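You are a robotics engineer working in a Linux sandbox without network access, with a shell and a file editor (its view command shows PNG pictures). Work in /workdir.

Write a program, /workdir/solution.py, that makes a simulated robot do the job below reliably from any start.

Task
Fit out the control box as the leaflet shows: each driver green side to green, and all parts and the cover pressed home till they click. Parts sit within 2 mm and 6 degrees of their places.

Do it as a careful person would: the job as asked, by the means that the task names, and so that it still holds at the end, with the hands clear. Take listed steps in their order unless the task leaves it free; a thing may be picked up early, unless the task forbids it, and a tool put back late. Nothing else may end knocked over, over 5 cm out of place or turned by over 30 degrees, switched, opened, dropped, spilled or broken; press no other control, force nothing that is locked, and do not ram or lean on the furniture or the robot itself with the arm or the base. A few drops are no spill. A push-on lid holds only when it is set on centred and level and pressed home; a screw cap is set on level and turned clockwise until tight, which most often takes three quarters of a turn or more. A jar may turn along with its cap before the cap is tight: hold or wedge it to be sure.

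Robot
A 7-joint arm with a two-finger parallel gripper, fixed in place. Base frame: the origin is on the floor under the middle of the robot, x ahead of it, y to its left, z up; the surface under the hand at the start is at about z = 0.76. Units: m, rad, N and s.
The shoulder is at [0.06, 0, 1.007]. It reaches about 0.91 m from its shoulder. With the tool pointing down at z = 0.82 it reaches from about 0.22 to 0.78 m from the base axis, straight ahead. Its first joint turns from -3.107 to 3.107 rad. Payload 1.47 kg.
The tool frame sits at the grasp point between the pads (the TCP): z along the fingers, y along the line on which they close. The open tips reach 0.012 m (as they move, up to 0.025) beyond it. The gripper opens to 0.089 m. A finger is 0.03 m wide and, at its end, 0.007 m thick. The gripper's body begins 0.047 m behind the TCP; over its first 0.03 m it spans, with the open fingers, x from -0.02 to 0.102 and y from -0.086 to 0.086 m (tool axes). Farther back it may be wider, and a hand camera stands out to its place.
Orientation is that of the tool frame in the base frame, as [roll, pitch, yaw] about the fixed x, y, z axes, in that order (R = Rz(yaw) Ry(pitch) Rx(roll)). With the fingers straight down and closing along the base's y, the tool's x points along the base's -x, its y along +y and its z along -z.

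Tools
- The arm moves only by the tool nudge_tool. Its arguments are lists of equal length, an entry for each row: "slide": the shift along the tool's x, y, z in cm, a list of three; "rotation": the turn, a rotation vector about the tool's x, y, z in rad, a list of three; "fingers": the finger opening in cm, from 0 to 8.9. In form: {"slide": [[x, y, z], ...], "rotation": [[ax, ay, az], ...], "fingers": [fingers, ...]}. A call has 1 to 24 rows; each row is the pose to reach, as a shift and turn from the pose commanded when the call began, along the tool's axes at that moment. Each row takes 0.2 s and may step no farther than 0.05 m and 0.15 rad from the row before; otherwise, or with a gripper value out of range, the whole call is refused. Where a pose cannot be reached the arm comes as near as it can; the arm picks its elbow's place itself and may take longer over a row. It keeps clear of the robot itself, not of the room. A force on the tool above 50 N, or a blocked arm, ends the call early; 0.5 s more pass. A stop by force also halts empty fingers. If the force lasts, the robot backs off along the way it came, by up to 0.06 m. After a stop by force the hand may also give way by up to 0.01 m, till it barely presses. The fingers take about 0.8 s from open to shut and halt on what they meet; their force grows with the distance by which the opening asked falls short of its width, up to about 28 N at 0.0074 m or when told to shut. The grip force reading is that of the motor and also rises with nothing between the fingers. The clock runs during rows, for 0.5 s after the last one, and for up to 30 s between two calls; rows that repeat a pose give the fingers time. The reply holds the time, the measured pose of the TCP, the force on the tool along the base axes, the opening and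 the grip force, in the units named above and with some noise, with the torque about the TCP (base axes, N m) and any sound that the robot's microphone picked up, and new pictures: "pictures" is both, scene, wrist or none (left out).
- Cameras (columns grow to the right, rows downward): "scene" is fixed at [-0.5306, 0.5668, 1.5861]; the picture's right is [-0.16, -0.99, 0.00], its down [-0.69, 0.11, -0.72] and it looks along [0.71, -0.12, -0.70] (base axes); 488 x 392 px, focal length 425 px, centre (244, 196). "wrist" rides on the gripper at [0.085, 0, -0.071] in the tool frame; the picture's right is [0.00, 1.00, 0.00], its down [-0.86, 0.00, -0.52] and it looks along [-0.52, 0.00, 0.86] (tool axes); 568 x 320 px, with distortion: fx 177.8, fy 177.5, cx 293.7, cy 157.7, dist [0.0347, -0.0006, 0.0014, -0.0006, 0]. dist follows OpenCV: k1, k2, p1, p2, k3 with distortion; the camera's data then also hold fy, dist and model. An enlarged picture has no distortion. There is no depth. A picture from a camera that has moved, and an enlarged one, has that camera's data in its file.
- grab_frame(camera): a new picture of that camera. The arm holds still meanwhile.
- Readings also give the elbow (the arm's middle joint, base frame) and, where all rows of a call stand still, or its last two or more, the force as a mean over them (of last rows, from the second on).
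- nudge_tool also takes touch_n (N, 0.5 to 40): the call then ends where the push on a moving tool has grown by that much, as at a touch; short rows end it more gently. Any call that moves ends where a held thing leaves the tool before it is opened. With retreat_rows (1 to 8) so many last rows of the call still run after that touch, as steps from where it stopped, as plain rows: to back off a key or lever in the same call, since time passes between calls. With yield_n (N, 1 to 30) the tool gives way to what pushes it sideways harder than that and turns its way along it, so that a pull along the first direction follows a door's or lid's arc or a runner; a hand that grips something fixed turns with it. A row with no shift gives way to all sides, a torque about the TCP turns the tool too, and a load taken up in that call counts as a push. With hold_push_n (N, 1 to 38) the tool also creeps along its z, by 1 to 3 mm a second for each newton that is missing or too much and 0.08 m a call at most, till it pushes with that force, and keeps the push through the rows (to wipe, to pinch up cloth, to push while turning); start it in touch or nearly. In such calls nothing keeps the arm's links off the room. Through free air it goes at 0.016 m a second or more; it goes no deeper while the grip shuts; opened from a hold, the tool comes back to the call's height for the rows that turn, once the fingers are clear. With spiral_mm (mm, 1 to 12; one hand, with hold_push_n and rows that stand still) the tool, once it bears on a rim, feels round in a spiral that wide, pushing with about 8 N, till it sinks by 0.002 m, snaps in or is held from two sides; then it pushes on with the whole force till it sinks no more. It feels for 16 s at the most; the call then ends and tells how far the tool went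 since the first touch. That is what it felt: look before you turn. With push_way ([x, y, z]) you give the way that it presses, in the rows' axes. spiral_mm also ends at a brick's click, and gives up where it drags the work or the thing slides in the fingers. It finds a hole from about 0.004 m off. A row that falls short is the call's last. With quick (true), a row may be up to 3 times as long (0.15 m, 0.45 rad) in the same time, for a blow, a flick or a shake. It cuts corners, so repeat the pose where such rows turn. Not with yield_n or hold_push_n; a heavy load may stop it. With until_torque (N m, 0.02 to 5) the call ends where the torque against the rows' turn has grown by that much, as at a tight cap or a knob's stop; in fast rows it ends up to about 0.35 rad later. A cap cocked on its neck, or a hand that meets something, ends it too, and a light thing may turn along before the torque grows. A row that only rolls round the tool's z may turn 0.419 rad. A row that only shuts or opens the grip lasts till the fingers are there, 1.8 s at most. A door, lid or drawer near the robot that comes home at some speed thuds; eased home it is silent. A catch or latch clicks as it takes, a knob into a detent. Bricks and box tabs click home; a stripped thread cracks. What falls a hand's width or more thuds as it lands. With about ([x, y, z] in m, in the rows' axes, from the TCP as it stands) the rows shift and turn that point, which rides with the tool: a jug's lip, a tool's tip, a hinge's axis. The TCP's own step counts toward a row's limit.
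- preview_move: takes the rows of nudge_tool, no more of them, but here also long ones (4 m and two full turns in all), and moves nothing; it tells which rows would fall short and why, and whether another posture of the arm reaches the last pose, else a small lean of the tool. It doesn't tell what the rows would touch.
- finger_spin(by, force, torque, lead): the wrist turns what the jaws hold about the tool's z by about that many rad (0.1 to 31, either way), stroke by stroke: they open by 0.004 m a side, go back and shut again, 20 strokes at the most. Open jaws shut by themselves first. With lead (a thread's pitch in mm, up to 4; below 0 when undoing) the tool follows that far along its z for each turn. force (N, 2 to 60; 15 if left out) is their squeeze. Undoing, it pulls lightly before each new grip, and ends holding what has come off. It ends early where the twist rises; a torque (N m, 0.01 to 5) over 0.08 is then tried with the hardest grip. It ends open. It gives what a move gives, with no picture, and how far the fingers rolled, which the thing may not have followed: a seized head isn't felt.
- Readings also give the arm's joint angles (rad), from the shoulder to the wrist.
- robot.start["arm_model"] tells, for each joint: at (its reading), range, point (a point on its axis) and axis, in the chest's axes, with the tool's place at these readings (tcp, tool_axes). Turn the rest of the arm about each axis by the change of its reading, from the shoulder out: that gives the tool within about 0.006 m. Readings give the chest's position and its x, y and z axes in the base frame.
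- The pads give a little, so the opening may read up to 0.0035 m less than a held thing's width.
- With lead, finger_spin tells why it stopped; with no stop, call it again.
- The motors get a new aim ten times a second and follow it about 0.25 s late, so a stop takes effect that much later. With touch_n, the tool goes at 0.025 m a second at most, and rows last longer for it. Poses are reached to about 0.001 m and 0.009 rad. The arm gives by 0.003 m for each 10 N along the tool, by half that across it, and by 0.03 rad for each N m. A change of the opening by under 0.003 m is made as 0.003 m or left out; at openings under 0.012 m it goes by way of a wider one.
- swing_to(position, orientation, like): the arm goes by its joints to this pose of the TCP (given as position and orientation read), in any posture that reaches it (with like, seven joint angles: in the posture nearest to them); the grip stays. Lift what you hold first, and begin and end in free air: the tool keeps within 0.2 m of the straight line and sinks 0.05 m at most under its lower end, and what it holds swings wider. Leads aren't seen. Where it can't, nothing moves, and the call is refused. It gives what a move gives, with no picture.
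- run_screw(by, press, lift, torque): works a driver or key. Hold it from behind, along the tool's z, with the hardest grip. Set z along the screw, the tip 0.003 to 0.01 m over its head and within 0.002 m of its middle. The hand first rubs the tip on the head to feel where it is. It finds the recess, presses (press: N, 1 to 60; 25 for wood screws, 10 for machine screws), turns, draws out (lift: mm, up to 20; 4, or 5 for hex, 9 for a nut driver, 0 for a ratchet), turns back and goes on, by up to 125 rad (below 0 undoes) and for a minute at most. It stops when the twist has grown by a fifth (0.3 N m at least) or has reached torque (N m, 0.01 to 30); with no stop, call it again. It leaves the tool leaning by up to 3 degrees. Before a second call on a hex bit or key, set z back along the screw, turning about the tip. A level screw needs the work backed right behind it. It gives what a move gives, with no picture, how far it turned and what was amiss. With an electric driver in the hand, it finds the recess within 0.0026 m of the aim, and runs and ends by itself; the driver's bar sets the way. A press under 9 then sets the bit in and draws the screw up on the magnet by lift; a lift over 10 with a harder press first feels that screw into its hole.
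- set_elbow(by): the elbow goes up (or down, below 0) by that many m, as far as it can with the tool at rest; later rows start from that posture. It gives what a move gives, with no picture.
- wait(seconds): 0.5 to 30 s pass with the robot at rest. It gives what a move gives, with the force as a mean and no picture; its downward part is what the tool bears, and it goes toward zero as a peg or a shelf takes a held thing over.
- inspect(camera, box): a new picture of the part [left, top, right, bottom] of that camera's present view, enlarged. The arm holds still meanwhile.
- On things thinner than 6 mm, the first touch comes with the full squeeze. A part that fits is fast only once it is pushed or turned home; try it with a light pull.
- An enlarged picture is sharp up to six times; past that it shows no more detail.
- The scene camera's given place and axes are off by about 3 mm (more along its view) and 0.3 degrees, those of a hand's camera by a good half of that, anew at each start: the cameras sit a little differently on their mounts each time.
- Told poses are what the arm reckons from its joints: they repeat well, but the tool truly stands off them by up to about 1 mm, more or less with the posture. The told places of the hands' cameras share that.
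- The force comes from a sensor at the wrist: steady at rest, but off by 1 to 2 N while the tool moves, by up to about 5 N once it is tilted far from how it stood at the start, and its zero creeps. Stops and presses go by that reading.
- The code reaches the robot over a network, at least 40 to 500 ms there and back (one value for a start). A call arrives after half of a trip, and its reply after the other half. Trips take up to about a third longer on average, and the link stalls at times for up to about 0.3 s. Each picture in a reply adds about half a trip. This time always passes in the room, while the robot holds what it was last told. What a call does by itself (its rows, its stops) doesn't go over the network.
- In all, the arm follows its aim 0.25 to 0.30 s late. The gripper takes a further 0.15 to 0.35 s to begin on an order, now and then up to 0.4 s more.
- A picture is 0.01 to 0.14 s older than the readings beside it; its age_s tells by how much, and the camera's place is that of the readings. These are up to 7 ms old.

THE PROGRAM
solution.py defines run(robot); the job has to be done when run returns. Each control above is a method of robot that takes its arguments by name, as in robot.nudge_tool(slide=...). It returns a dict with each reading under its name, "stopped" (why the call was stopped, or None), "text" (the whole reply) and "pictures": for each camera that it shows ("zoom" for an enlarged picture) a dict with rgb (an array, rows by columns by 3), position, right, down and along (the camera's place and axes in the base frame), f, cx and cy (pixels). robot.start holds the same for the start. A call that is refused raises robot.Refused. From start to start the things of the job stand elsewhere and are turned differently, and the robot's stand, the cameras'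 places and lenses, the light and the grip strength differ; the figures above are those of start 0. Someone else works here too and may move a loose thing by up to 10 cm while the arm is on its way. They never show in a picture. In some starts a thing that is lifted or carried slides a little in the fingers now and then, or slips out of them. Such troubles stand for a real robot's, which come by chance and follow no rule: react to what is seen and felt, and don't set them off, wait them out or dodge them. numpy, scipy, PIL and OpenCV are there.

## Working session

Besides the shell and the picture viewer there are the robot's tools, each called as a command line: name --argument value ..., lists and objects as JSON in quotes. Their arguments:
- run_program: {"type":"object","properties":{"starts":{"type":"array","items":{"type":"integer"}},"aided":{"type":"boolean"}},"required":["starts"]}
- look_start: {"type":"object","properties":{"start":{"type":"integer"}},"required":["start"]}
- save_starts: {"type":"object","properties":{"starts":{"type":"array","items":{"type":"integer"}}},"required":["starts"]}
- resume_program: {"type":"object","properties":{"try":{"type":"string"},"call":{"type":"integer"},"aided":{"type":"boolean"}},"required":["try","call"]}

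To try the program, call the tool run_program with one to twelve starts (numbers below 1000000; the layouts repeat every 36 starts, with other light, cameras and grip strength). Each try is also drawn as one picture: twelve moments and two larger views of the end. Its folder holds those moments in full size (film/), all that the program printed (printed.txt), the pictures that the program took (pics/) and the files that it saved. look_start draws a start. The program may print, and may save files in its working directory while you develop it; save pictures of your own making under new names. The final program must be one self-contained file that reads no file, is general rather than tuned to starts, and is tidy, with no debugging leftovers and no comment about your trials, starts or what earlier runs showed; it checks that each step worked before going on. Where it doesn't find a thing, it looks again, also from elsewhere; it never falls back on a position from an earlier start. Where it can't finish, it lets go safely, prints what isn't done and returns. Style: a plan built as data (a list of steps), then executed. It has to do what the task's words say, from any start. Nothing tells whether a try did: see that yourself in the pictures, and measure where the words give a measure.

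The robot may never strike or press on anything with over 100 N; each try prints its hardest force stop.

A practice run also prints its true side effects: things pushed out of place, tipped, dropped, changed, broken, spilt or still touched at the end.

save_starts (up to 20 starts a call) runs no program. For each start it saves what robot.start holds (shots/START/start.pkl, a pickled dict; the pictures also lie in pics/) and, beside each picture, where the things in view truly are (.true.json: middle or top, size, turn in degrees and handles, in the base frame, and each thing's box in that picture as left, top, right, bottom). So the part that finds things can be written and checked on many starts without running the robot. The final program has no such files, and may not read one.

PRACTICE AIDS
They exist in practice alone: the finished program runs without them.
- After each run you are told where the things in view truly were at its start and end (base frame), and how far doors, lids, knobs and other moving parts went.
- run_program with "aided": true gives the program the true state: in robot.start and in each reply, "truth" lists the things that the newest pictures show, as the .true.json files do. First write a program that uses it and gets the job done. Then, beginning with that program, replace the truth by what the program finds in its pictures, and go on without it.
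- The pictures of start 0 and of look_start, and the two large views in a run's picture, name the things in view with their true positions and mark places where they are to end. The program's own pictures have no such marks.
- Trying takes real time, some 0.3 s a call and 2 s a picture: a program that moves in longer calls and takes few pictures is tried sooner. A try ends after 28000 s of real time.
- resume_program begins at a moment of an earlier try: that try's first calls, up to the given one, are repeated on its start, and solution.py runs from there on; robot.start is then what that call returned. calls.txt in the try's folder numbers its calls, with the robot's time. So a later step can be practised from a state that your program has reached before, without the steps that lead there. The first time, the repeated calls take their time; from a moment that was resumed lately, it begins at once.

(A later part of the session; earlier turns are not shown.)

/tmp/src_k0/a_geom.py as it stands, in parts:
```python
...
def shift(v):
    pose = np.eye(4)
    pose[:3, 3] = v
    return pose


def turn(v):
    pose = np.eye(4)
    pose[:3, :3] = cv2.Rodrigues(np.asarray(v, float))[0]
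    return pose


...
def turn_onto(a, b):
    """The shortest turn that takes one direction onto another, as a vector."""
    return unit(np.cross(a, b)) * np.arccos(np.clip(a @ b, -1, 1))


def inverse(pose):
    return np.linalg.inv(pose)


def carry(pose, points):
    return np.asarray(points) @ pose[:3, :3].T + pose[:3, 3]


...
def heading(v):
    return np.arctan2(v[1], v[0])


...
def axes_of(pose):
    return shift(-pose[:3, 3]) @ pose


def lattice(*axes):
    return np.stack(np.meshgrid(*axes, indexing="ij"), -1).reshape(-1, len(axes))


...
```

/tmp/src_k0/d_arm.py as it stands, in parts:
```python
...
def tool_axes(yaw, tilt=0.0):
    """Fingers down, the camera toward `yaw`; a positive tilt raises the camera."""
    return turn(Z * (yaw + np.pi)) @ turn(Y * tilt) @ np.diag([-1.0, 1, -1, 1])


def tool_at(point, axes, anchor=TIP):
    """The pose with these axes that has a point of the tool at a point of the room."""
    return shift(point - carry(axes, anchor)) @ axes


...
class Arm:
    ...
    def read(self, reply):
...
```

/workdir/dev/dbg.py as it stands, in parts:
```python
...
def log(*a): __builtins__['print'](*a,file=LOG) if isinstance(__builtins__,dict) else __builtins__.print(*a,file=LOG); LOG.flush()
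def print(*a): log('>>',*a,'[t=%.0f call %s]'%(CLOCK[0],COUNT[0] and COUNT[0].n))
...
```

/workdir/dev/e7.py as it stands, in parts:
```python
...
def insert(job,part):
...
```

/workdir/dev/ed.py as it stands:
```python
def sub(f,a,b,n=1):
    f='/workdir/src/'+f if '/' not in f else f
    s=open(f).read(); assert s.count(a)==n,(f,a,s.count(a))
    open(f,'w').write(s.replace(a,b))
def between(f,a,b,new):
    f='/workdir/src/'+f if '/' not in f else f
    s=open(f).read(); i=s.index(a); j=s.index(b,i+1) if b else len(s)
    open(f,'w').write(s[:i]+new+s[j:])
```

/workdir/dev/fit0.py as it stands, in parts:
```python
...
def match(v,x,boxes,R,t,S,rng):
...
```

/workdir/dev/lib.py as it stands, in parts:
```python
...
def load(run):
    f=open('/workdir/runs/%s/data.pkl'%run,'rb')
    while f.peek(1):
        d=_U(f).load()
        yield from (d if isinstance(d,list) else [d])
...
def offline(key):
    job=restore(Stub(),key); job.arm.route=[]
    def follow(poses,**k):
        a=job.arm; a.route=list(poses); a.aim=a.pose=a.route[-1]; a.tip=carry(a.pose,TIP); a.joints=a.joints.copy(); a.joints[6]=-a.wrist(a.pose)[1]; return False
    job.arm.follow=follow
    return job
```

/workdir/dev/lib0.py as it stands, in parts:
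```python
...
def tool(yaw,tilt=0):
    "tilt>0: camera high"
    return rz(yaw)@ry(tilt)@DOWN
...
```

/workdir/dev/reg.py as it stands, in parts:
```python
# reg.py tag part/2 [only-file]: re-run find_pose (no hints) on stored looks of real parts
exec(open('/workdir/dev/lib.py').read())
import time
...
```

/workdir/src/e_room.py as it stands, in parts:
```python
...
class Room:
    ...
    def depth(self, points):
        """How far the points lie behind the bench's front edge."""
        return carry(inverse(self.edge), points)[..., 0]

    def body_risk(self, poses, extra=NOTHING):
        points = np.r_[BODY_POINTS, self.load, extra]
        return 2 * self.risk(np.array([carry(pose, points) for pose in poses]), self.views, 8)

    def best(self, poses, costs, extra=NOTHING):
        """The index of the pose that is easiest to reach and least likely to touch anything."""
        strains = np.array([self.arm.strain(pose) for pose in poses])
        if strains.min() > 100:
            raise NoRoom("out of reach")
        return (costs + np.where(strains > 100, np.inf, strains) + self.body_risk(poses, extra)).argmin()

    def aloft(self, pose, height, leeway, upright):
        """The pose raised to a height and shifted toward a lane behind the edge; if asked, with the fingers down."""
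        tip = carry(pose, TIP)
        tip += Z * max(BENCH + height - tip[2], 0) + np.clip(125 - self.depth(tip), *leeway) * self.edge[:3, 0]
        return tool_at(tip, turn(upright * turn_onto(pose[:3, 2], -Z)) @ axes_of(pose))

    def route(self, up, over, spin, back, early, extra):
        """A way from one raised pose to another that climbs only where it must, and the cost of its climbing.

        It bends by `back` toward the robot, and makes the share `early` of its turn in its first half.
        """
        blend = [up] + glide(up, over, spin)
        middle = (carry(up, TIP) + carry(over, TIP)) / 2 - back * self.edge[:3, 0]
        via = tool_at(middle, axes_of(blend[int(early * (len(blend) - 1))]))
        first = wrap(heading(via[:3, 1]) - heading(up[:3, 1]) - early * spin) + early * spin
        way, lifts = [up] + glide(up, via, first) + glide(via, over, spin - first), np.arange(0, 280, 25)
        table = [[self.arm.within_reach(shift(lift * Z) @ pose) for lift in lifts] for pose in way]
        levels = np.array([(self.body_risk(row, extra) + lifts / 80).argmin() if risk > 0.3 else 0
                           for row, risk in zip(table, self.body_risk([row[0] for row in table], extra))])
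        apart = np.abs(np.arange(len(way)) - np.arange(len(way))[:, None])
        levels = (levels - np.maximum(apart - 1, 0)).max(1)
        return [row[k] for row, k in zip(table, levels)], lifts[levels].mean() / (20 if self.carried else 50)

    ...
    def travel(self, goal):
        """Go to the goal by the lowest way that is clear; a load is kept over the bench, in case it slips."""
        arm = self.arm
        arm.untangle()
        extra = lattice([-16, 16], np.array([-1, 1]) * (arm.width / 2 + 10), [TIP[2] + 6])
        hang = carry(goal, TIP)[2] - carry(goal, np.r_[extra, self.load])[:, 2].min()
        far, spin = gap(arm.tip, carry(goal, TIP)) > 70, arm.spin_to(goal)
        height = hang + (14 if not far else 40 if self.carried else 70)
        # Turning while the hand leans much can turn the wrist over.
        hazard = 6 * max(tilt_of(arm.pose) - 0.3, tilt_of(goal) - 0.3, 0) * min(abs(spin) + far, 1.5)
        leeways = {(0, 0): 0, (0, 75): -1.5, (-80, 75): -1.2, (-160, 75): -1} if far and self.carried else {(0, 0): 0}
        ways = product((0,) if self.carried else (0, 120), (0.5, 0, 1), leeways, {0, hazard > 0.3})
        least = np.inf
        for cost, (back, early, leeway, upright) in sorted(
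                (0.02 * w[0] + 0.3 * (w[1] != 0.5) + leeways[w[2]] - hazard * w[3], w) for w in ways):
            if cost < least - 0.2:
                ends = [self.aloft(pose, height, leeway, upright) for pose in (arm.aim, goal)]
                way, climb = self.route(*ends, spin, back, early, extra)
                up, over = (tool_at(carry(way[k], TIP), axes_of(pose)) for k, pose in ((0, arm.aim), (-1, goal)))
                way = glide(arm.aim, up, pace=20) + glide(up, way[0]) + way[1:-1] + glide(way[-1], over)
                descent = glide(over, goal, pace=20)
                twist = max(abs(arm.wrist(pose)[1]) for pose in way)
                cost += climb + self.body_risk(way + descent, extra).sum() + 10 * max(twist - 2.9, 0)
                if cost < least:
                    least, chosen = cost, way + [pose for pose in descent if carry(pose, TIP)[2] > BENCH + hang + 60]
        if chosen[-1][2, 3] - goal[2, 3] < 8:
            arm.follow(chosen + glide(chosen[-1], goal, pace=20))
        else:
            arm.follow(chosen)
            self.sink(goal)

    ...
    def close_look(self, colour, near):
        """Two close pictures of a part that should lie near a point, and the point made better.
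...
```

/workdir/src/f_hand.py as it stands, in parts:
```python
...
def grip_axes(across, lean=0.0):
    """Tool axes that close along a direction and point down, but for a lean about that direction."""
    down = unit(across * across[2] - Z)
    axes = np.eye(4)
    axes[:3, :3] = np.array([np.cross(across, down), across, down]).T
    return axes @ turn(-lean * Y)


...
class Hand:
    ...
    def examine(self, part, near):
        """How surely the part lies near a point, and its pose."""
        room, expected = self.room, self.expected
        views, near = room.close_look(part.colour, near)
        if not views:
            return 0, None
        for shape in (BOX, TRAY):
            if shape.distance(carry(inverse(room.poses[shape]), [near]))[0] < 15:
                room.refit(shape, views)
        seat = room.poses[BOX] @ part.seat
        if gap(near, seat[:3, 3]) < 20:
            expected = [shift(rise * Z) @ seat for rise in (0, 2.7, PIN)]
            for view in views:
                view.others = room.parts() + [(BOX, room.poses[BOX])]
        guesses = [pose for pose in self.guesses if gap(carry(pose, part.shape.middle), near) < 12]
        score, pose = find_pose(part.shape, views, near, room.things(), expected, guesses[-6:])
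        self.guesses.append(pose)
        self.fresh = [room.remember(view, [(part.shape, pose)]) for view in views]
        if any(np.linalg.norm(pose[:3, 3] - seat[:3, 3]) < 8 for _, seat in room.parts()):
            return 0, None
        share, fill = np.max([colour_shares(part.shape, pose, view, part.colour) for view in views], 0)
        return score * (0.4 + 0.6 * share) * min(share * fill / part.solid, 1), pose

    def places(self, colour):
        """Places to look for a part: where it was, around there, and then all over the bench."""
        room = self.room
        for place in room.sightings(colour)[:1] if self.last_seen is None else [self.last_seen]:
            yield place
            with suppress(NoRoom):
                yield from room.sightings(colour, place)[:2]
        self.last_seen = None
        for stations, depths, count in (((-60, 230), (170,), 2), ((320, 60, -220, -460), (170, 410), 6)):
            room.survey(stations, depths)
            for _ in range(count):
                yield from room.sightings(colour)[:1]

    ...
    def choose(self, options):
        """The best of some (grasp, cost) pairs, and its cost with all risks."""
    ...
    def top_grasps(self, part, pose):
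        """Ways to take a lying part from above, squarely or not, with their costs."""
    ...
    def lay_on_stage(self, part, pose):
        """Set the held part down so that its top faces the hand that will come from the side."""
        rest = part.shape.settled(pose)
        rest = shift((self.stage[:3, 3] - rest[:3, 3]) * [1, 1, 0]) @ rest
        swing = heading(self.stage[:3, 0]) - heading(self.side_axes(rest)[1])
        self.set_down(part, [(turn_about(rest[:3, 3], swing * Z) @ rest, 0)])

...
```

```bash
cd /workdir; cat > dev/drops.py <<'EOF'
import re,glob,numpy as np
num=lambda s:np.array([float(x) for x in re.findall(r'-?\d+\.?\d*',s)])
rows=[];n=0
for f in sorted(glob.glob('runs/0[2-9]*/log.txt')):
    L=open(f).read().split('\n'); part='';edge=None;stage=None
    if any('put on the cover' in l for l in L) and any('look the bench' in l for l in L): n+=1
    for i,l in enumerate(L):
        if l.startswith('>> fit the'): part=l[11:].split(' [')[0]
        if l.startswith('>> put on'): part='cover'
        m=re.match(r'stage (\[.*?\]) head \S+ edge (\[.*?\])',l)
        if m: stage,edge=num(m[1]),num(m[2])
        if 'STOP' in l and 'left the tool' in l:
            tip=num(re.search(r'tip (\[.*?\])',l)[1]); nxt=None
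            for k in L[i+1:i+40]:
                m=re.match(r'\s+examine \[.*?\] (\d\.\d+) (\[.*?\])',k)
                if m and float(m[1])>.22: nxt=num(m[2]); break
                m=re.match(r'\s+located (\[.*?\])',k)
                if m and part=='cover': nxt=num(m[1]); break
            prev=[k.split()[0] for k in L[max(i-3,0):i]]
            d=lambda p:None if edge is None or p is None else round((p[:2]-edge[:2])@edge[:2]/np.linalg.norm(edge[:2]))
            print(f.split('/')[1],part.ljust(12),'h',int(tip[2]-760),'depth',d(tip),'->',d(nxt),'dist',None if nxt is None else int(np.linalg.norm((nxt-tip)[:2])),prev[-1], 'stage',None if stage is None else int(np.linalg.norm((stage-tip)[:2])))
print(n,'full runs')
EOF
python3 dev/drops.py
```

```text
023_start10              h 36 depth 184 -> None dist None gripped stage 227
026_start2 X driver     h 76 depth 98 -> 95 dist 55 weight stage 180
026_start2 Z driver     h 17 depth 59 -> 76 dist 28 weight stage 3
027_start6 Y driver     h 83 depth 126 -> 117 dist 55 weight stage 674
027_start6 Y driver     h 76 depth 74 -> 85 dist 74 weight stage 61
027_start6 Y driver     h 48 depth 73 -> 64 dist 32 >> stage 11
027_start6 Z driver     h 136 depth 175 -> None dist None weight stage 371
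027_start7 Z driver     h 57 depth 62 -> 10 dist 55 gripped stage 1
028_start11 Z driver     h 49 depth 90 -> 82 dist 41 >> stage 28
028_start11 Z driver     h 31 depth 64 -> 34 dist 37 gripped stage 2
028_start11 Z driver     h 31 depth 61 -> 48 dist 13 gripped stage 1
028_start11 10 A fuse    h 80 depth 125 -> 236 dist 111 gripped stage 114
028_start11 cover        h 112 depth 140 -> 99 dist 49 gripped stage 271
028_start6 20 A fuse    h 77 depth 125 -> 108 dist 35 weight stage 352
028_start9 20 A fuse    h 79 depth 144 -> 167 dist 51 gripped stage 247
029_start12 extruder driver h 100 depth 368 -> None dist None SHORT stage 453
029_start13 10 A fuse    h 75 depth 232 -> 300 dist 79 weight stage 517
030_start13 10 A fuse    h 79 depth 126 -> 176 dist 114 gripped stage 97
030_start13 20 A fuse    h 76 depth 129 -> 35 dist 94 weight stage 210
030_start18 X driver     h 82 depth 134 -> 53 dist 94 weight stage 624
030_start18 X driver     h 71 depth 120 -> 110 dist 14 weight stage 58
030_start18 20 A fuse    h 77 depth 113 -> 112 dist 39 weight stage 341
031_start18 Y driver     h 76 depth None -> None dist 212 weight stage None
031_start18 Y driver     h 72 depth None -> None dist 72 weight stage None
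037_start0 20 A fuse    h 2 depth 266 -> 278 dist 35 grasp stage 627
037_start0 20 A fuse    h 0 depth 85 -> 120 dist 35 grasp stage 110
037_start39 20 A fuse    h 61 depth 164 -> 159 dist 55 gripped stage 240
037_start39 bed relay    h 72 depth 67 -> 80 dist 64 weight stage 388
037_start39 bed relay    h 46 depth 74 -> 66 dist 58 weight stage 71
037_start41 X driver     h 46 depth 83 -> 124 dist 64 weight stage 3
037_start41 20 A fuse    h 56 depth 119 -> 30 dist 91 weight stage 536
039_start40 X driver     h 30 depth 73 -> 73 dist 2 gripped stage 2
039_start40 Y driver     h 66 depth 124 -> 98 dist 74 weight stage 303
039_start40 extruder driver h 28 depth 79 -> 104 dist 25 weight stage 5
039_start40 extruder driver h 69 depth 212 -> 243 dist 121 weight stage 409
039_start42 X driver     h 47 depth 75 -> 39 dist 67 weight stage 17
039_start42 Z driver     h 50 depth 132 -> 149 dist 22 weight stage 98
039_start42 20 A fuse    h 76 depth 100 -> 151 dist 52 gripped stage 525
039_start42 20 A fuse    h 79 depth 84 -> 121 dist 80 weight stage 252
039_start42 bed relay    h 90 depth 133 -> 172 dist 42 gripped stage 203
039_start42 cover        h 62 depth 97 -> 96 dist 1 gripped stage 266
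039_start43 Y driver     h 64 depth 125 -> 114 dist 20 weight stage 298
039_start43 extruder driver h 80 depth 124 -> 92 dist 100 >> stage 235
039_start43 20 A fuse    h 14 depth 40 -> 36 dist 11 gripped stage 585
039_start43 cover        h 93 depth 125 -> 128 dist 45 gripped stage 254
039_start45 Y driver     h 71 depth 125 -> 142 dist 98 weight stage 241
039_start45 Y driver     h 28 depth 95 -> 100 dist 6 gripped stage 9
039_start45 Y driver     h 78 depth 145 -> 94 dist 60 weight stage 117
039_start45 10 A fuse    h 69 depth 153 -> 134 dist 29 gripped stage 310
039_start47 extruder driver h 49 depth 131 -> 150 dist 19 >> stage 54
039_start47 cover        h 88 depth 136 -> 136 dist 15 gripped stage 346
041_start53 X driver     h 53 depth 125 -> 149 dist 46 weight stage 91
042_start40 Y driver     h 29 depth 76 -> 28 dist 51 gripped stage 2
042_start40 Z driver     h 27 depth 138 -> 149 dist 12 gripped stage 616
042_start42 Z driver     h 90 depth 135 -> 248 dist 143 weight stage 600
042_start42 10 A fuse    h 49 depth 125 -> 91 dist 57 gripped stage 39
042_start42 20 A fuse    h 47 depth 125 -> 156 dist 36 weight stage 423
042_start43 extruder driver h 44 depth 105 -> 80 dist 26 weight stage 687
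042_start43 10 A fuse    h 70 depth 162 -> 168 dist 22 weight stage 199
042_start47 X driver     h 53 depth 125 -> 202 dist 84 weight stage 39
042_start47 10 A fuse    h 45 depth 125 -> 64 dist 64 weight stage 39
042_start47 bed relay    h 64 depth 128 -> 170 dist 73 gripped stage 185
042_start73 Y driver     h 50 depth 136 -> 213 dist 104 weight stage 110
042_start73 Y driver     h 22 depth 102 -> 71 dist 31 gripped stage 16
042_start73 extruder driver h 47 depth 126 -> 113 dist 39 weight stage 594
042_start73 10 A fuse    h 46 depth 80 -> 23 dist 58 weight stage 6
042_start73 10 A fuse    h 57 depth 131 -> 132 dist 57 gripped stage 148
042_start73 20 A fuse    h 77 depth 146 -> 139 dist 28 gripped stage 559
043_start20 Z driver     h 68 depth 133 -> 144 dist 77 weight stage 364
043_start20 10 A fuse    h 31 depth 84 -> 34 dist 53 gripped stage 2
043_start20 10 A fuse    h 21 depth 72 -> 67 dist 5 weight stage 15
043_start20 bed relay    h 20 depth 86 -> 75 dist 17 weight stage 1
043_start23 Y driver     h 46 depth 83 -> 52 dist 52 weight stage 3
043_start23 Z driver     h 48 depth 126 -> 194 dist 69 weight stage 40
043_start24 X driver     h 72 depth 212 -> 245 dist 40 weight stage 392
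043_start24 X driver     h 50 depth 124 -> 102 dist 50 weight stage 38
043_start24 X driver     h 31 depth 86 -> 65 dist 21 gripped stage 2
043_start24 Z driver     h 67 depth 126 -> 107 dist 33 weight stage 437
045_start23 X driver     h 46 depth 50 -> 49 dist 44 weight stage 464
045_start23 X driver     h 21 depth 96 -> 98 dist 2 gripped stage 10
045_start23 X driver     h 21 depth 96 -> 98 dist 2 >> stage 10
045_start58 Y driver     h 29 depth 85 -> 93 dist 8 gripped stage 1
045_start58 Y driver     h 23 depth 101 -> 119 dist 18 gripped stage 15
045_start58 extruder driver h 50 depth 118 -> 116 dist 35 weight stage 32
045_start58 10 A fuse    h 51 depth 191 -> 211 dist 59 weight stage 355
045_start58 10 A fuse    h 75 depth 186 -> 222 dist 60 weight stage 258
045_start60 X driver     h 45 depth 124 -> 104 dist 79 weight stage 78
045_start60 10 A fuse    h 3 depth 217 -> 209 dist 35 grasp stage 710
045_start60 cover        h 96 depth 153 -> 161 dist 41 gripped stage 378
050_start108 Z driver     h 71 depth 82 -> None dist None weight stage 67
050_start110 Z driver     h 16 depth 247 -> 239 dist 8 gripped stage 653
050_start110 extruder driver h 46 depth 124 -> 127 dist 77 weight stage 683
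050_start110 20 A fuse    h 17 depth 73 -> 91 dist 18 weight stage 13
050_start110 20 A fuse    h 39 depth 190 -> 181 dist 32 rim stage 409
050_start117 X driver     h 46 depth 84 -> 27 dist 57 weight stage 2
050_start117 10 A fuse    h 46 depth 125 -> 73 dist 75 weight stage 442
050_start117 bed relay    h 54 depth 124 -> 145 dist 68 gripped stage 42
050_start23 Z driver     h 56 depth 154 -> 135 dist 38 weight stage 191
050_start23 extruder driver h 75 depth 191 -> 199 dist 17 weight stage 544
050_start23 extruder driver h 52 depth 142 -> 248 dist 138 >> stage 121
050_start23 20 A fuse    h 50 depth 125 -> 97 dist 45 gripped stage 39
62 full runs
```

```bash
cd /workdir; cp -r src old/src_ctx10; grep -n "def find_pose" -A42 src/c_vision.py; cat dev/lib.py; sed -n 120,200p dev/dbg.py; cat dev/full.py
```

```text
304:def find_pose(shape, views, near, things, expected, guesses):
305-    """How well the pictures show a loose part near a point, among known things, and its pose.
306-
307-    Poses in which it is expected are favoured; guesses from earlier pictures are only tried as well.
308-    """
309-    def along_sight(pose, view, floor):
310-        way = unit(carry(pose, shape.middle) - view.eye)
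311-        return shift(way * (floor - shape.lowest(pose)) / way[2]) @ pose
312-
313-    def rated(pose, slack, bonus, give=1.5):
314-        pose = fit(shape, pose, views, (2.5, 1.8, 1.2, 0.8), slack, level=True)
315-        corners = carry(pose, shape.corners)
316-        sunk = np.clip((surface(things, corners) - corners[:, 2]).max() - give, 0, 5)
317-        score = bonus * support(shape, pose, views) - 0.04 * sunk
318-        return score + colour_rating(shape, pose, views), score, pose
319-
320-    def tried(pose, view):
321-        floor = surface(things, carry(pose, [shape.middle]))[0]
322-        rest = along_sight(shape.settled(pose, shape.lowest(pose)), view, floor)
323-        return [rated(pose, FREE, 1), rated(rest, RESTING, 1.15)]
324-
325-    results = [rated(pose, RESTING, 1.5, PIN + 1.5) for pose in expected]
326-    for pose in guesses:
327-        results += tried(pose, views[0])
328-    lowest = surface(things, near + square(3, 12).reshape(-1, 3)).min()
329-    for view in views:
330-        for pose in rough_poses(shape, view, near, 4):
331-            poses = [along_sight(pose, view, lowest + rise) for rise in (0, 3, 6, 10, 15, 20, 26)]
332-            results += tried(max(poses, key=lambda p: colour_rating(shape, p, views)), view)
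333-    best = max(results, key=lambda result: result[0])[2]
334-    for axis, view in product((X, Y, Z), views):
335-        results += tried(best @ turn_about(shape.middle, np.pi * axis), view)
336-    dice = np.random.default_rng(0)
337-    for k in range(24):
338-        results.sort(key=lambda result: -result[0])
339-        pose = results[k % 3][2]
340-        jolt = shift(dice.normal(0, (0.8, 0.8, 2))) @ turn_about(carry(pose, shape.middle), dice.normal(0, 0.1, 3))
341-        results += tried(jolt @ pose, views[k % 2])
342-    return max(results, key=lambda result: result[0])[1:]
343-
344-
345-def peaks(scores, spacing, count):
346-    """The indices of the highest points of a map, each some way from the others."""
import glob,os,sys
os.chdir('/tmp')
_src=''.join(open(f).read() for f in sorted(glob.glob('/workdir/src/*.py')))+open('/workdir/dev/dbg.py').read()
exec(compile(_src,'src','exec'),globals())
import builtins
print=builtins.print
def load(run):
    f=open('/workdir/runs/%s/data.pkl'%run,'rb')
    while f.peek(1):
        d=_U(f).load()
        yield from (d if isinstance(d,list) else [d])
class Stub:
    start=None; Refused=RuntimeError
def offline(key):
    job=restore(Stub(),key); job.arm.route=[]
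    def follow(poses,**k):
        a=job.arm; a.route=list(poses); a.aim=a.pose=a.route[-1]; a.tip=carry(a.pose,TIP); a.joints=a.joints.copy(); a.joints[6]=-a.wrist(a.pose)[1]; return False
    job.arm.follow=follow
    return job
# ---- checkpoints
_SH={'BOX':BOX,'TRAY':TRAY,'COVER':COVER,**{'P%d'%k:p.shape for k,p in enumerate(PARTS)}}
class Counter:
    def __init__(s,robot,n=0): s._r=robot; s.n=n; s.start=robot.start; s.Refused=robot.Refused; COUNT[0]=s
    def __getattr__(s,name):
        f=getattr(s._r,name)
        def g(**k):
            s.n+=1; r=f(**k)
            if name=='inspect':
                TRUTH['t']=r.get('truth',[])
                for t in TRUTH['t']:
                    if t['name'] not in ('extruder driver','ten-amp fuse','twenty-amp fuse','bed relay','control box','antistatic holder')+('fan cover',)*bool(CUR[0]): continue
                    c=np.array(t['centre'])*1000; o=TRUTH.get(t['name']); TRUTH[t['name']]=c
                    if o is not None and np.linalg.norm(c-o)>2.5 and t['name']!=NM.get(CUR[0]): log('     MOVED',t['name'],o,'->',c,'call',s.n)
            return r
        return g
class _P(pickle.Pickler):
    def persistent_id(s,o):
        if isinstance(o,Counter): return 'robot'
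        if isinstance(o,Shape): return next((k for k,v in _SH.items() if v is o),None) or ('shape',o.blocks)
        if isinstance(o,Part): return ('part',[p.name for p in PARTS].index(o.name))
        if isinstance(o,Grasp): return ('grasp',tuple(o))
        if isinstance(o,View): return ('view',o.pic,(o.told,o.pose,o.others),getattr(o,'clear',np.zeros(0)).astype(np.float16))
class _U(pickle.Unpickler):
    def persistent_load(s,i):
        if i=='robot': return COUNT[0]
        if isinstance(i,str): return _SH[i]
        if i[0]=='shape': return Shape(i[1],50)
        if i[0]=='part': return PARTS[i[1]]
        if i[0]=='grasp': return Grasp(*i[1])
        v=View(i[1],i[2][0],np.eye(4),i[1].get('gain',GAIN[0]),i[2][2]); v.pose=i[2][1]; v.clear=i[3].astype(np.float32); return v
CKID='%05d'%(hash((time.time(),os.getpid()))%100000)
def checkpoint(job,tag):
    d={n:{k:v for k,v in vars(o).items() if k not in('arm','room','hand')} for n,o in dict(job=job,arm=job.arm,room=job.room,hand=job.hand).items()}
    os.makedirs('/workdir/ck',exist_ok=True)
    _P(open('/workdir/ck/%s_%d_%s.pkl'%(CKID,job.arm.robot.n,tag),'wb')).dump(d); log('== ck %s_%d'%(CKID,job.arm.robot.n))
def restore(robot,key):
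    Counter(robot,int(key.split('_')[1])); d=_U(open(_glob.glob('/workdir/ck/%s_*'%key)[0],'rb')).load()
    job=Job.__new__(Job); job.arm=Arm.__new__(Arm); job.room=Room.__new__(Room); job.hand=Hand.__new__(Hand)
    for n,o in dict(job=job,arm=job.arm,room=job.room,hand=job.hand).items(): vars(o).update(d[n])
    job.closed=getattr(job,'closed',False); job.hand.expected=getattr(job.hand,'expected',[]); job.hand.guesses=getattr(job.hand,'guesses',[]); job.room.arm=job.hand.arm=job.arm; job.hand.room=job.room
    return job
def run_steps(robot,steps,job=None):
    job=job or Job(Counter(robot))
    try:
        for k in steps:
            step=PLAN[k]; print(step.name); CUR[0]=step.arguments and step.arguments[0].colour
            for _ in range(step.tries):
                if k>1: checkpoint(job,str(k))
                if succeeds(lambda: step.action(job,*step.arguments),robot,1): break
                succeeds(job.recover,robot,4)
            else: print('GAVE UP'); break
        import resource; print('END cpu %.0f rss %d'%(time.process_time(),resource.getrusage(0).ru_maxrss/1000),[resource.getrlimit(k) for k in (resource.RLIMIT_AS,resource.RLIMIT_CPU,resource.RLIMIT_DATA)])
    finally: _save()
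    return job
import traceback
def succeeds(action,robot,tries):
    for _ in range(tries):
        try: action(); return True
        except (Trouble,robot.Refused) as t: print(f"  {t}")
        except Exception as t: print('  BUG',traceback.format_exc()[-700:])
    return False
_nu=Arm.nudge
def _nudge(self,poses,pressing=False,**o):
    r=None
    try: r=_nu(self,poses,pressing,**o); return r
    finally:
        m=inverse(poses[-1])@self.pose
        if r is not True and not pressing and self.width>0.5*(self.opening==0) and (np.linalg.norm(m[:3,3])>4 or np.linalg.norm(turn_vector(m))>.05): log('     SHORT %.0f %.2f'%(np.linalg.norm(m[:3,3]),np.linalg.norm(turn_vector(m))),'q',self.joints,'twist %.2f'%self.wrist(self.pose)[1],'tip',self.tip.round(0),'call',COUNT[0].n)
Arm.nudge=_nudge
_un=Arm.untangle
def _unt(self):
    q=self.joints.copy(); _un(self)
    if np.abs(q-self.joints).max()>.01: log('     UNTANGLE',q,'->',self.joints)
Arm.untangle=_unt
_tr=Room.travel; _fo=Arm.follow; HI=[0]
def _trav(self,goal):
    if not self.carried: return _tr(self,goal)
    HI[0]=0; t=time.process_time()
    try: _tr(self,goal)
    finally:
def run(robot): run_steps(robot,range(len(PLAN)))
```

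```bash
cd /workdir; cat dev/ed.py; sed -n 200,230p dev/dbg.py; ls ck | wc -l; ls ck | awk -F_ '{print $1}' | sort | uniq -c | wc -l; df -h /workdir | tail -1; for r in runs/050_* runs/045_* runs/043_*; do echo $r $(grep -m1 "== ck" $r/log.txt); done
```

```text
def sub(f,a,b,n=1):
    f='/workdir/src/'+f if '/' not in f else f
    s=open(f).read(); assert s.count(a)==n,(f,a,s.count(a))
    open(f,'w').write(s.replace(a,b))
def between(f,a,b,new):
    f='/workdir/src/'+f if '/' not in f else f
    s=open(f).read(); i=s.index(a); j=s.index(b,i+1) if b else len(s)
    open(f,'w').write(s[:i]+new+s[j:])
    finally:
        if HI[0]>110: log('     carried up to %.0f cpu %.1f'%(HI[0],time.process_time()-t))
def _fol(self,poses,**k):
    HI[0]=max([HI[0]]+[carry(p,TIP)[2]-BENCH for p in poses]); return _fo(self,poses,**k)
Room.travel=_trav; Arm.follow=_fol
791
63
/dev/vda        252G   18G   64G  22% /
runs/050_start108 == ck 37797_24
runs/050_start110 == ck 89935_24
runs/050_start112 == ck 51649_23
runs/050_start117 == ck 06188_24
runs/050_start127 == ck 27260_45
runs/050_start23 == ck 73226_24
runs/045_start23 == ck 31430_24
runs/045_start56 == ck 85818_24
runs/045_start57 == ck 27927_24
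runs/045_start58 == ck 09866_23
runs/045_start59 == ck 17667_23
runs/045_start60 == ck 70712_23
runs/043_start20 == ck 60598_24
runs/043_start21 == ck 26408_24
runs/043_start22 == ck 77983_23
runs/043_start23 == ck 55058_24
runs/043_start24 == ck 92275_23
runs/043_start25 == ck 45044_24
```

```bash
cd /workdir; cat > dev/carry.py <<'EOF'
"""Offline: carries from each part's first place to the stage and on to its socket; prints edge exposure."""
import sys,re
exec(open('/workdir/dev/lib.py').read().replace('/workdir/src/','/workdir/%s/'%sys.argv[1]))
from scipy.stats import norm
def rate(room,rows):
    tips=np.array([carry(p,TIP) for p in rows]); d=room.depth(tips); h=tips[:,2]-BENCH
    return norm.sf(d/np.minimum(.9*h+3,52)).mean()*100,h.max(),h.mean(),d.min(),room.body_risk(rows).sum(),len(rows)
out=[]
for run in sys.argv[2:]:
    key=re.search(r'== ck (\S+)',open('/workdir/runs/%s/log.txt'%run).read())[1]
    job=offline(key); arm,room,hand=job.arm,job.room,job.hand; rows=[]
    f0=arm.follow
    def follow(poses,**k): rows.extend(poses); return f0(poses)
    arm.follow=follow; arm.untangle=lambda:None; hand.let_go=lambda:None; arm.feel=lambda *a:False
    seen=[]
    for d in load(run):
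        if d['kind']!='pose' or d['result'][0]<.28: continue
        pose=d['result'][1]
        if gap(pose[:3,3],hand.stage[:3,3])<100 or pose[2,2]>.9 or any(gap(pose[:3,3],s)<100 for s in seen): continue
        seen.append(pose[:3,3]); part=next(p for p in PARTS if p.shape is d['shape'])
        room.carried,room.load=None,NOTHING; hand.fresh=[]
        g,c=hand.choose(hand.top_grasps(part,pose))
        if g is None: continue
        hand.grasp=g; hand.held=inverse(g.tool)@pose; sh=part.shape; arm.width=g.width
        spans=[np.linspace(lo,hi,2) for lo,hi in zip(sh.lo.min(0),sh.hi.max(0))]
        room.carried,room.load=sh,carry(hand.held,lattice(*spans))
        f0([shift(14*Z)@g.tool]); rows.clear(); hand.lay_on_stage(part,pose); r=rate(room,rows); out.append(r)
        print(run,part.name.ljust(16),'to stage  risk %.1f%% hmax %.0f hmean %.0f dmin %.0f body %.1f rows %d'%r)
    seat=room.poses[BOX]@PARTS[0].seat; hand.held=inverse(tool_at(0*Z,grip_axes(Y))); 
    room.carried,room.load=PARTS[0].shape,carry(hand.held,PARTS[0].shape.corners); arm.width=20
    f0([tool_at(hand.stage[:3,3]+10*room.edge[:3,0]+20*Z,tool_axes(heading(hand.stage[:3,0])))]); rows.clear()
    goals=[shift((PIN+36)*Z)@seat@f@inverse(hand.held) for f in FLIPS]
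    room.travel(goals[room.best(goals,[0,0])]); r=rate(room,rows); out.append(r)
    print(run,' '*16,'to socket risk %.1f%% hmax %.0f hmean %.0f dmin %.0f body %.1f rows %d'%r)
print('MEAN',np.mean(out,0))
EOF
python3 - <<'EOF'
import sys; sys.path.insert(0,'/workdir/dev')
from ed import *
between('e_room.py','    def aloft(','    def route(','''    def aloft(self, pose, heights, leeway, upright):
        """The pose shifted toward a lane behind the edge, and raised; if asked, with the fingers down.

        The first of two heights holds up to the lane, the second farther back.
        """
        tip = carry(pose, TIP)
        tip += np.clip(125 - self.depth(tip), *leeway) * self.edge[:3, 0]
        tip[2] = max(tip[2], BENCH + np.interp(self.depth(tip), (130, 200), heights))
        return tool_at(tip, turn(upright * turn_onto(pose[:3, 2], -Z)) @ axes_of(pose))

    def exposure(self, way):
        """A cost for the chance that a load which slips on a way bounces over the bench's edge."""
        tips = np.array([carry(pose, TIP) for pose in way])
        return 40 * np.exp(-2 * self.depth(tips) / np.clip(tips[:, 2] - BENCH, 10, 65)).mean() * bool(self.carried)

''')
sub('e_room.py','a load is kept over the bench, in case it slips."""','a load is kept low and off the edge, in case it slips."""')
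sub('e_room.py','height = hang + (14 if not far else 40 if self.carried else 70)','heights = hang + np.array((14, 14) if not far else (22, 40) if self.carried else (70, 70))')
sub('e_room.py','self.aloft(pose, height, leeway, upright) for','self.aloft(pose, heights, leeway, upright) for')
sub('e_room.py','{(0, 0): 0, (0, 75): -1.5, (-80, 75): -1.2, (-160, 75): -1}','{(0, 75): 0, (-80, 75): 0.3, (-160, 75): 0.5, (0, 0): 0.5}')
sub('e_room.py','''                cost += climb + self.body_risk(way + descent, extra).sum() + 10 * max(twist - 2.9, 0)
''','''                cost += climb + self.exposure(way) + 10 * max(twist - 2.9, 0)
                cost += self.body_risk(way + descent, extra).sum()
''')
sub('f_hand.py','''        room, expected = self.room, self.expected
        views, near = room.close_look(part.colour, near)
        if not views:
            return 0, None
''','''        room = self.room
        views, near = room.close_look(part.colour, near)
        if not views:
            return 0, None
        expected = [pose for pose in self.expected if gap(pose[:3, 3], near) < 60]
''')
EOF
R="050_start108 050_start110 050_start112 050_start117 050_start127 050_start23 045_start56 045_start57 045_start58 045_start60 043_start24 043_start25"
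(python3 dev/carry.py old/src_ctx10 $R > /tmp/c_old.txt 2>&1 &  python3 dev/carry.py src $R > /tmp/c_new.txt 2>&1; wait); paste <(cut -c1-95 /tmp/c_old.txt) <(cut -c38- /tmp/c_new.txt) | cut -c5-; tail -1 /tmp/c_old.txt /tmp/c_new.txt
```

```text
start108 X driver         to stage  risk 7.6% hmax 71 hmean 47 dmin 49 body 0.0 rows 30	e  risk 2.9% hmax 53 hmean 30 dmin 49 body 0.0 rows 35
start108 X driver         to stage  risk 0.2% hmax 71 hmean 54 dmin 84 body 0.0 rows 20	e  risk 0.2% hmax 87 hmean 59 dmin 84 body 0.0 rows 20
start108 X driver         to stage  risk 10.5% hmax 71 hmean 50 dmin 33 body 0.0 rows 30	e  risk 6.5% hmax 78 hmean 40 dmin 33 body 0.0 rows 31
start108 X driver         to stage  risk 0.6% hmax 81 hmean 67 dmin 72 body 12.9 rows 58	e  risk 0.5% hmax 93 hmean 61 dmin 72 body 12.9 rows 58
start108                  to socket risk 0.2% hmax 82 hmean 66 dmin 110 body 0.0 rows 21	et risk 0.2% hmax 95 hmean 65 dmin 110 body 0.0 rows 27
start110 X driver         to stage  risk 0.6% hmax 71 hmean 48 dmin 52 body 4.8 rows 38	e  risk 0.6% hmax 78 hmean 46 dmin 56 body 4.0 rows 36
start110 X driver         to stage  risk 0.3% hmax 75 hmean 52 dmin 83 body 3.8 rows 38	e  risk 0.0% hmax 91 hmean 57 dmin 83 body 10.3 rows 35
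start110 extruder driver  to stage  risk 0.7% hmax 81 hmean 59 dmin 84 body 0.0 rows 37	e  risk 0.4% hmax 88 hmean 55 dmin 84 body 0.0 rows 35
start110 10 A fuse        to stage  risk 0.4% hmax 71 hmean 49 dmin 72 body 0.0 rows 33	e  risk 0.4% hmax 78 hmean 49 dmin 72 body 3.3 rows 33
eback (most recent call last):	
le "/workdir/dev/carry.py", line 27, in <module>	27, in <module>
f0([shift(14*Z)@g.tool]); rows.clear(); hand.lay_on_stage(part,pose); r=rate(room,rows); ou	ear(); hand.lay_on_stage(part,pose); r=rate(room,rows); out.append(r)
                                        ~~~~~~~~~~~~~~~~~^^^^^^^^^^^	       ~~~~~~~~~~~~~~~~~^^^^^^^^^^^
le "src", line 1637, in lay_on_stage	age
le "src", line 1615, in set_down	
le "src", line 1033, in best	
om: out of reach	tail: option used in invalid context -- 1
```

```bash
cd /workdir; python3 - <<'EOF'
import sys; sys.path.insert(0,'/workdir/dev')
from ed import *
sub('/workdir/dev/carry.py',"""rows.clear(); hand.lay_on_stage(part,pose); r=rate(room,rows); out.append(r)
""","""rows.clear()
        try: hand.lay_on_stage(part,pose)
        except NoRoom: print(run,part.name,'NOROOM',pose[:3,3].round(0),g.tool[:3,2].round(2),round(c,1)); continue
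        r=rate(room,rows); out.append(r)
""")
EOF
R="050_start108 050_start110 050_start112 050_start117 050_start127 050_start23 045_start56 045_start57 045_start58 045_start60 043_start24 043_start25"
(python3 dev/carry.py old/src_ctx10 $R > /tmp/c_old.txt 2>&1 &  python3 dev/carry.py src $R > /tmp/c_new.txt 2>&1; wait); paste <(cut -c10-95 /tmp/c_old.txt) <(cut -c40- /tmp/c_new.txt) | sed 's/  */ /g; s/hmax //g; s/hmean //g; s/risk //g; s/ driver//; s/to s/s/'; tail -n1 /tmp/c_old.txt;  tail -n1 /tmp/c_new.txt
```

```text
108 X stage 7.6% 71 47 dmin 49 body 0.0 rows 30	 2.9% 53 30 dmin 49 body 0.0 rows 35
108 X stage 0.2% 71 54 dmin 84 body 0.0 rows 20	 0.2% 87 59 dmin 84 body 0.0 rows 20
108 X stage 10.5% 71 50 dmin 33 body 0.0 rows 30	 6.5% 78 40 dmin 33 body 0.0 rows 31
108 X stage 0.6% 81 67 dmin 72 body 12.9 rows 58	 0.5% 93 61 dmin 72 body 12.9 rows 58
108 socket 0.2% 82 66 dmin 110 body 0.0 rows 21	 0.2% 95 65 dmin 110 body 0.0 rows 27
110 X stage 0.6% 71 48 dmin 52 body 4.8 rows 38	 0.6% 78 46 dmin 56 body 4.0 rows 36
110 X stage 0.3% 75 52 dmin 83 body 3.8 rows 38	 0.0% 91 57 dmin 83 body 10.3 rows 35
110 extruder stage 0.7% 81 59 dmin 84 body 0.0 rows 37	 0.4% 88 55 dmin 84 body 0.0 rows 35
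110 10 A fuse stage 0.4% 71 49 dmin 72 body 0.0 rows 33	 0.4% 78 49 dmin 72 body 3.3 rows 33
110 20 A fuse NOROOM [621. -15. 790.] [-0.11 -0.55 -0.83] 7.0	. 790.] [-0.11 -0.55 -0.83] 7.0
110 socket 0.5% 88 65 dmin 110 body 0.0 rows 21	 0.4% 83 58 dmin 110 body 0.0 rows 21
112 X stage 0.6% 75 56 dmin 72 body 0.0 rows 37	 1.8% 57 40 dmin 72 body 0.0 rows 41
112 X stage 0.1% 77 56 dmin 86 body 0.0 rows 30	 0.2% 90 59 dmin 86 body 0.0 rows 31
112 X stage 1.1% 76 57 dmin 61 body 0.0 rows 32	 0.8% 84 55 dmin 61 body 0.0 rows 30
112 10 A fuse stage 8.3% 46 44 dmin 51 body 0.0 rows 30	 1.4% 28 27 dmin 51 body 0.5 rows 33
112 bed relay stage 0.8% 71 54 dmin 63 body 1.2 rows 26	 0.4% 83 58 dmin 63 body 1.2 rows 26
112 socket 1.0% 82 68 dmin 91 body 0.0 rows 20	 0.9% 79 62 dmin 92 body 0.0 rows 20
117 X stage 8.9% 71 49 dmin 41 body 0.0 rows 26	 4.1% 78 43 dmin 41 body 0.0 rows 33
117 X stage 0.6% 81 63 dmin 81 body 5.0 rows 56	 0.2% 96 69 dmin 81 body 5.6 rows 43
117 extruder stage 6.0% 71 51 dmin 59 body 0.0 rows 38	 0.5% 78 52 dmin 75 body 0.0 rows 50
117 20 A fuse stage 0.1% 71 48 dmin 80 body 4.0 rows 31	 0.2% 82 52 dmin 80 body 4.2 rows 32
117 socket 0.1% 82 66 dmin 108 body 0.0 rows 21	 0.1% 96 66 dmin 109 body 0.0 rows 21
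127 X stage 0.1% 73 53 dmin 71 body 0.0 rows 25	 0.1% 88 55 dmin 71 body 0.0 rows 24
127 X stage 0.6% 71 49 dmin 60 body 0.0 rows 28	 2.7% 28 27 dmin 48 body 0.0 rows 20
127 X NOROOM [793. 157. 769.] [ 0.23 0.64 -0.73] 10.5	 769.] [ 0.23 0.64 -0.73] 10.5
127 bed relay stage 10.7% 47 45 dmin 51 body 0.0 rows 28	 6.2% 54 35 dmin 51 body 0.0 rows 27
127 socket 0.4% 84 66 dmin 81 body 0.0 rows 23	 0.2% 96 66 dmin 87 body 0.0 rows 22
23 X stage 6.7% 71 46 dmin 34 body 0.0 rows 54	2.5% 53 30 dmin 34 body 0.0 rows 52
23 X stage 5.7% 71 46 dmin 53 body 0.0 rows 22	3.3% 53 32 dmin 53 body 0.0 rows 21
23 X stage 0.1% 98 60 dmin 72 body 5.4 rows 45	0.0% 98 58 dmin 72 body 5.6 rows 45
23 X stage 0.1% 46 38 dmin 84 body 0.0 rows 15	0.0% 29 26 dmin 84 body 0.0 rows 13
23 extruder stage 0.1% 73 51 dmin 73 body 0.0 rows 32	0.0% 89 48 dmin 73 body 0.0 rows 31
23 extruder stage 0.1% 48 44 dmin 77 body 0.0 rows 21	0.0% 48 37 dmin 77 body 0.0 rows 19
23 socket 0.1% 86 64 dmin 110 body 0.0 rows 25	0.0% 81 56 dmin 110 body 0.0 rows 25
56 X stage 0.2% 71 50 dmin 84 body 0.0 rows 32	0.3% 80 51 dmin 84 body 0.0 rows 30
56 X stage 0.3% 77 55 dmin 95 body 0.0 rows 31	0.1% 91 49 dmin 95 body 0.0 rows 30
56 extruder stage 10.2% 71 50 dmin 36 body 0.0 rows 32	0.6% 78 46 dmin 55 body 2.0 rows 35
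56 10 A fuse stage 8.7% 71 51 dmin 45 body 0.0 rows 26	8.0% 78 50 dmin 45 body 0.0 rows 25
56 bed relay stage 0.7% 77 53 dmin 69 body 7.8 rows 45	0.1% 92 51 dmin 69 body 9.9 rows 41
56 socket 0.2% 83 64 dmin 106 body 0.0 rows 25	0.1% 96 60 dmin 106 body 0.0 rows 25
57 X stage 0.1% 71 51 dmin 91 body 0.0 rows 26	0.1% 86 53 dmin 91 body 0.0 rows 26
57 X stage 0.3% 76 56 dmin 88 body 0.0 rows 32	0.3% 85 54 dmin 88 body 0.0 rows 30
57 X stage 0.5% 71 53 dmin 74 body 0.0 rows 36	0.5% 78 53 dmin 74 body 0.0 rows 43
57 extruder stage 0.5% 71 49 dmin 56 body 0.0 rows 42	0.5% 78 47 dmin 60 body 0.0 rows 40
57 10 A fuse stage 0.4% 71 49 dmin 80 body 0.0 rows 31	0.5% 78 52 dmin 80 body 0.0 rows 30
57 bed relay stage 0.3% 71 48 dmin 74 body 11.3 rows 36	0.5% 121 67 dmin 74 body 20.9 rows 33
57 socket 0.1% 82 65 dmin 110 body 0.0 rows 23	0.1% 96 64 dmin 110 body 0.0 rows 23
58 X stage 0.1% 71 57 dmin 84 body 0.0 rows 30	0.1% 85 59 dmin 84 body 0.0 rows 30
58 extruder stage 0.4% 71 50 dmin 63 body 0.0 rows 40	0.6% 78 50 dmin 63 body 0.0 rows 49
58 10 A fuse stage 0.6% 196 92 dmin 77 body 36.2 rows 38	0.5% 196 94 dmin 77 body 36.2 rows 37
58 10 A fuse stage 0.4% 74 57 dmin 73 body 0.0 rows 48	0.1% 90 60 dmin 73 body 0.0 rows 51
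58 10 A fuse stage 0.1% 103 65 dmin 82 body 9.2 rows 37	0.0% 102 60 dmin 82 body 7.5 rows 38
58 10 A fuse stage 0.1% 71 51 dmin 80 body 0.0 rows 21	0.0% 90 51 dmin 80 body 0.0 rows 20
58 20 A fuse stage 18.8% 196 88 dmin 19 body 2.0 rows 37	17.2% 178 79 dmin 19 body 4.0 rows 35
58 socket 0.4% 84 66 dmin 110 body 0.0 rows 21	0.3% 96 65 dmin 110 body 0.0 rows 21
60 X stage 0.4% 71 52 dmin 83 body 0.3 rows 45	0.5% 78 48 dmin 83 body 0.1 rows 56
60 X stage 0.2% 46 43 dmin 84 body 0.0 rows 37	0.0% 28 27 dmin 84 body 0.0 rows 36
60 X stage 0.0% 71 54 dmin 95 body 0.0 rows 41	0.0% 87 52 dmin 95 body 0.0 rows 40
60 X stage 10.8% 46 44 dmin 16 body 0.0 rows 44	7.6% 78 34 dmin 16 body 1.8 rows 45
60 extruder stage 0.1% 71 51 dmin 80 body 0.0 rows 25	0.0% 89 49 dmin 80 body 0.0 rows 24
60 10 A fuse stage 0.2% 79 62 dmin 88 body 0.1 rows 41	0.1% 93 58 dmin 88 body 0.2 rows 40
60 20 A fuse stage 16.8% 196 82 dmin 21 body 0.0 rows 42	1.6% 78 45 dmin 36 body 4.0 rows 41
60 socket 0.2% 85 64 dmin 110 body 0.0 rows 23	0.1% 82 58 dmin 110 body 0.0 rows 23
24 X stage 0.0% 97 62 dmin 80 body 0.0 rows 42	0.0% 94 59 dmin 80 body 0.0 rows 42
24 X stage 0.1% 73 55 dmin 84 body 0.0 rows 24	0.0% 95 53 dmin 84 body 0.0 rows 23
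24 X stage 0.5% 71 54 dmin 86 body 0.0 rows 45	0.4% 78 47 dmin 90 body 1.2 rows 55
24 X stage 9.9% 46 44 dmin 17 body 0.0 rows 44	5.6% 53 30 dmin 17 body 0.3 rows 42
24 10 A fuse stage 0.2% 77 56 dmin 88 body 0.4 rows 38	0.1% 92 53 dmin 88 body 0.4 rows 37
24 20 A fuse stage 17.3% 171 84 dmin 25 body 0.6 rows 35	1.4% 78 48 dmin 40 body 6.0 rows 35
24 bed relay stage 0.2% 72 57 dmin 74 body 2.0 rows 35	0.1% 84 43 dmin 74 body 2.0 rows 42
24 socket 0.2% 85 64 dmin 110 body 0.0 rows 23	0.1% 82 58 dmin 110 body 0.0 rows 23
25 X stage 0.1% 71 57 dmin 80 body 0.0 rows 30	0.0% 86 54 dmin 80 body 0.0 rows 29
25 X stage 2.9% 71 52 dmin 84 body 0.0 rows 24	3.2% 78 56 dmin 84 body 0.0 rows 22
25 X stage 0.3% 76 57 dmin 88 body 0.0 rows 30	0.3% 85 55 dmin 88 body 0.0 rows 28
25 extruder stage 0.7% 71 53 dmin 54 body 0.0 rows 37	0.8% 78 54 dmin 54 body 0.0 rows 37
25 socket 0.5% 88 68 dmin 110 body 8.0 rows 20	0.5% 83 61 dmin 110 body 8.0 rows 20
42 79.72 56.3 73.84 1.56 32.5 ]	73]
MEAN [ 2.42 79.72 56.3  73.84  1.56 32.5 ]
MEAN [ 1.22 82.78 51.74 74.82  2.05 32.73]
```

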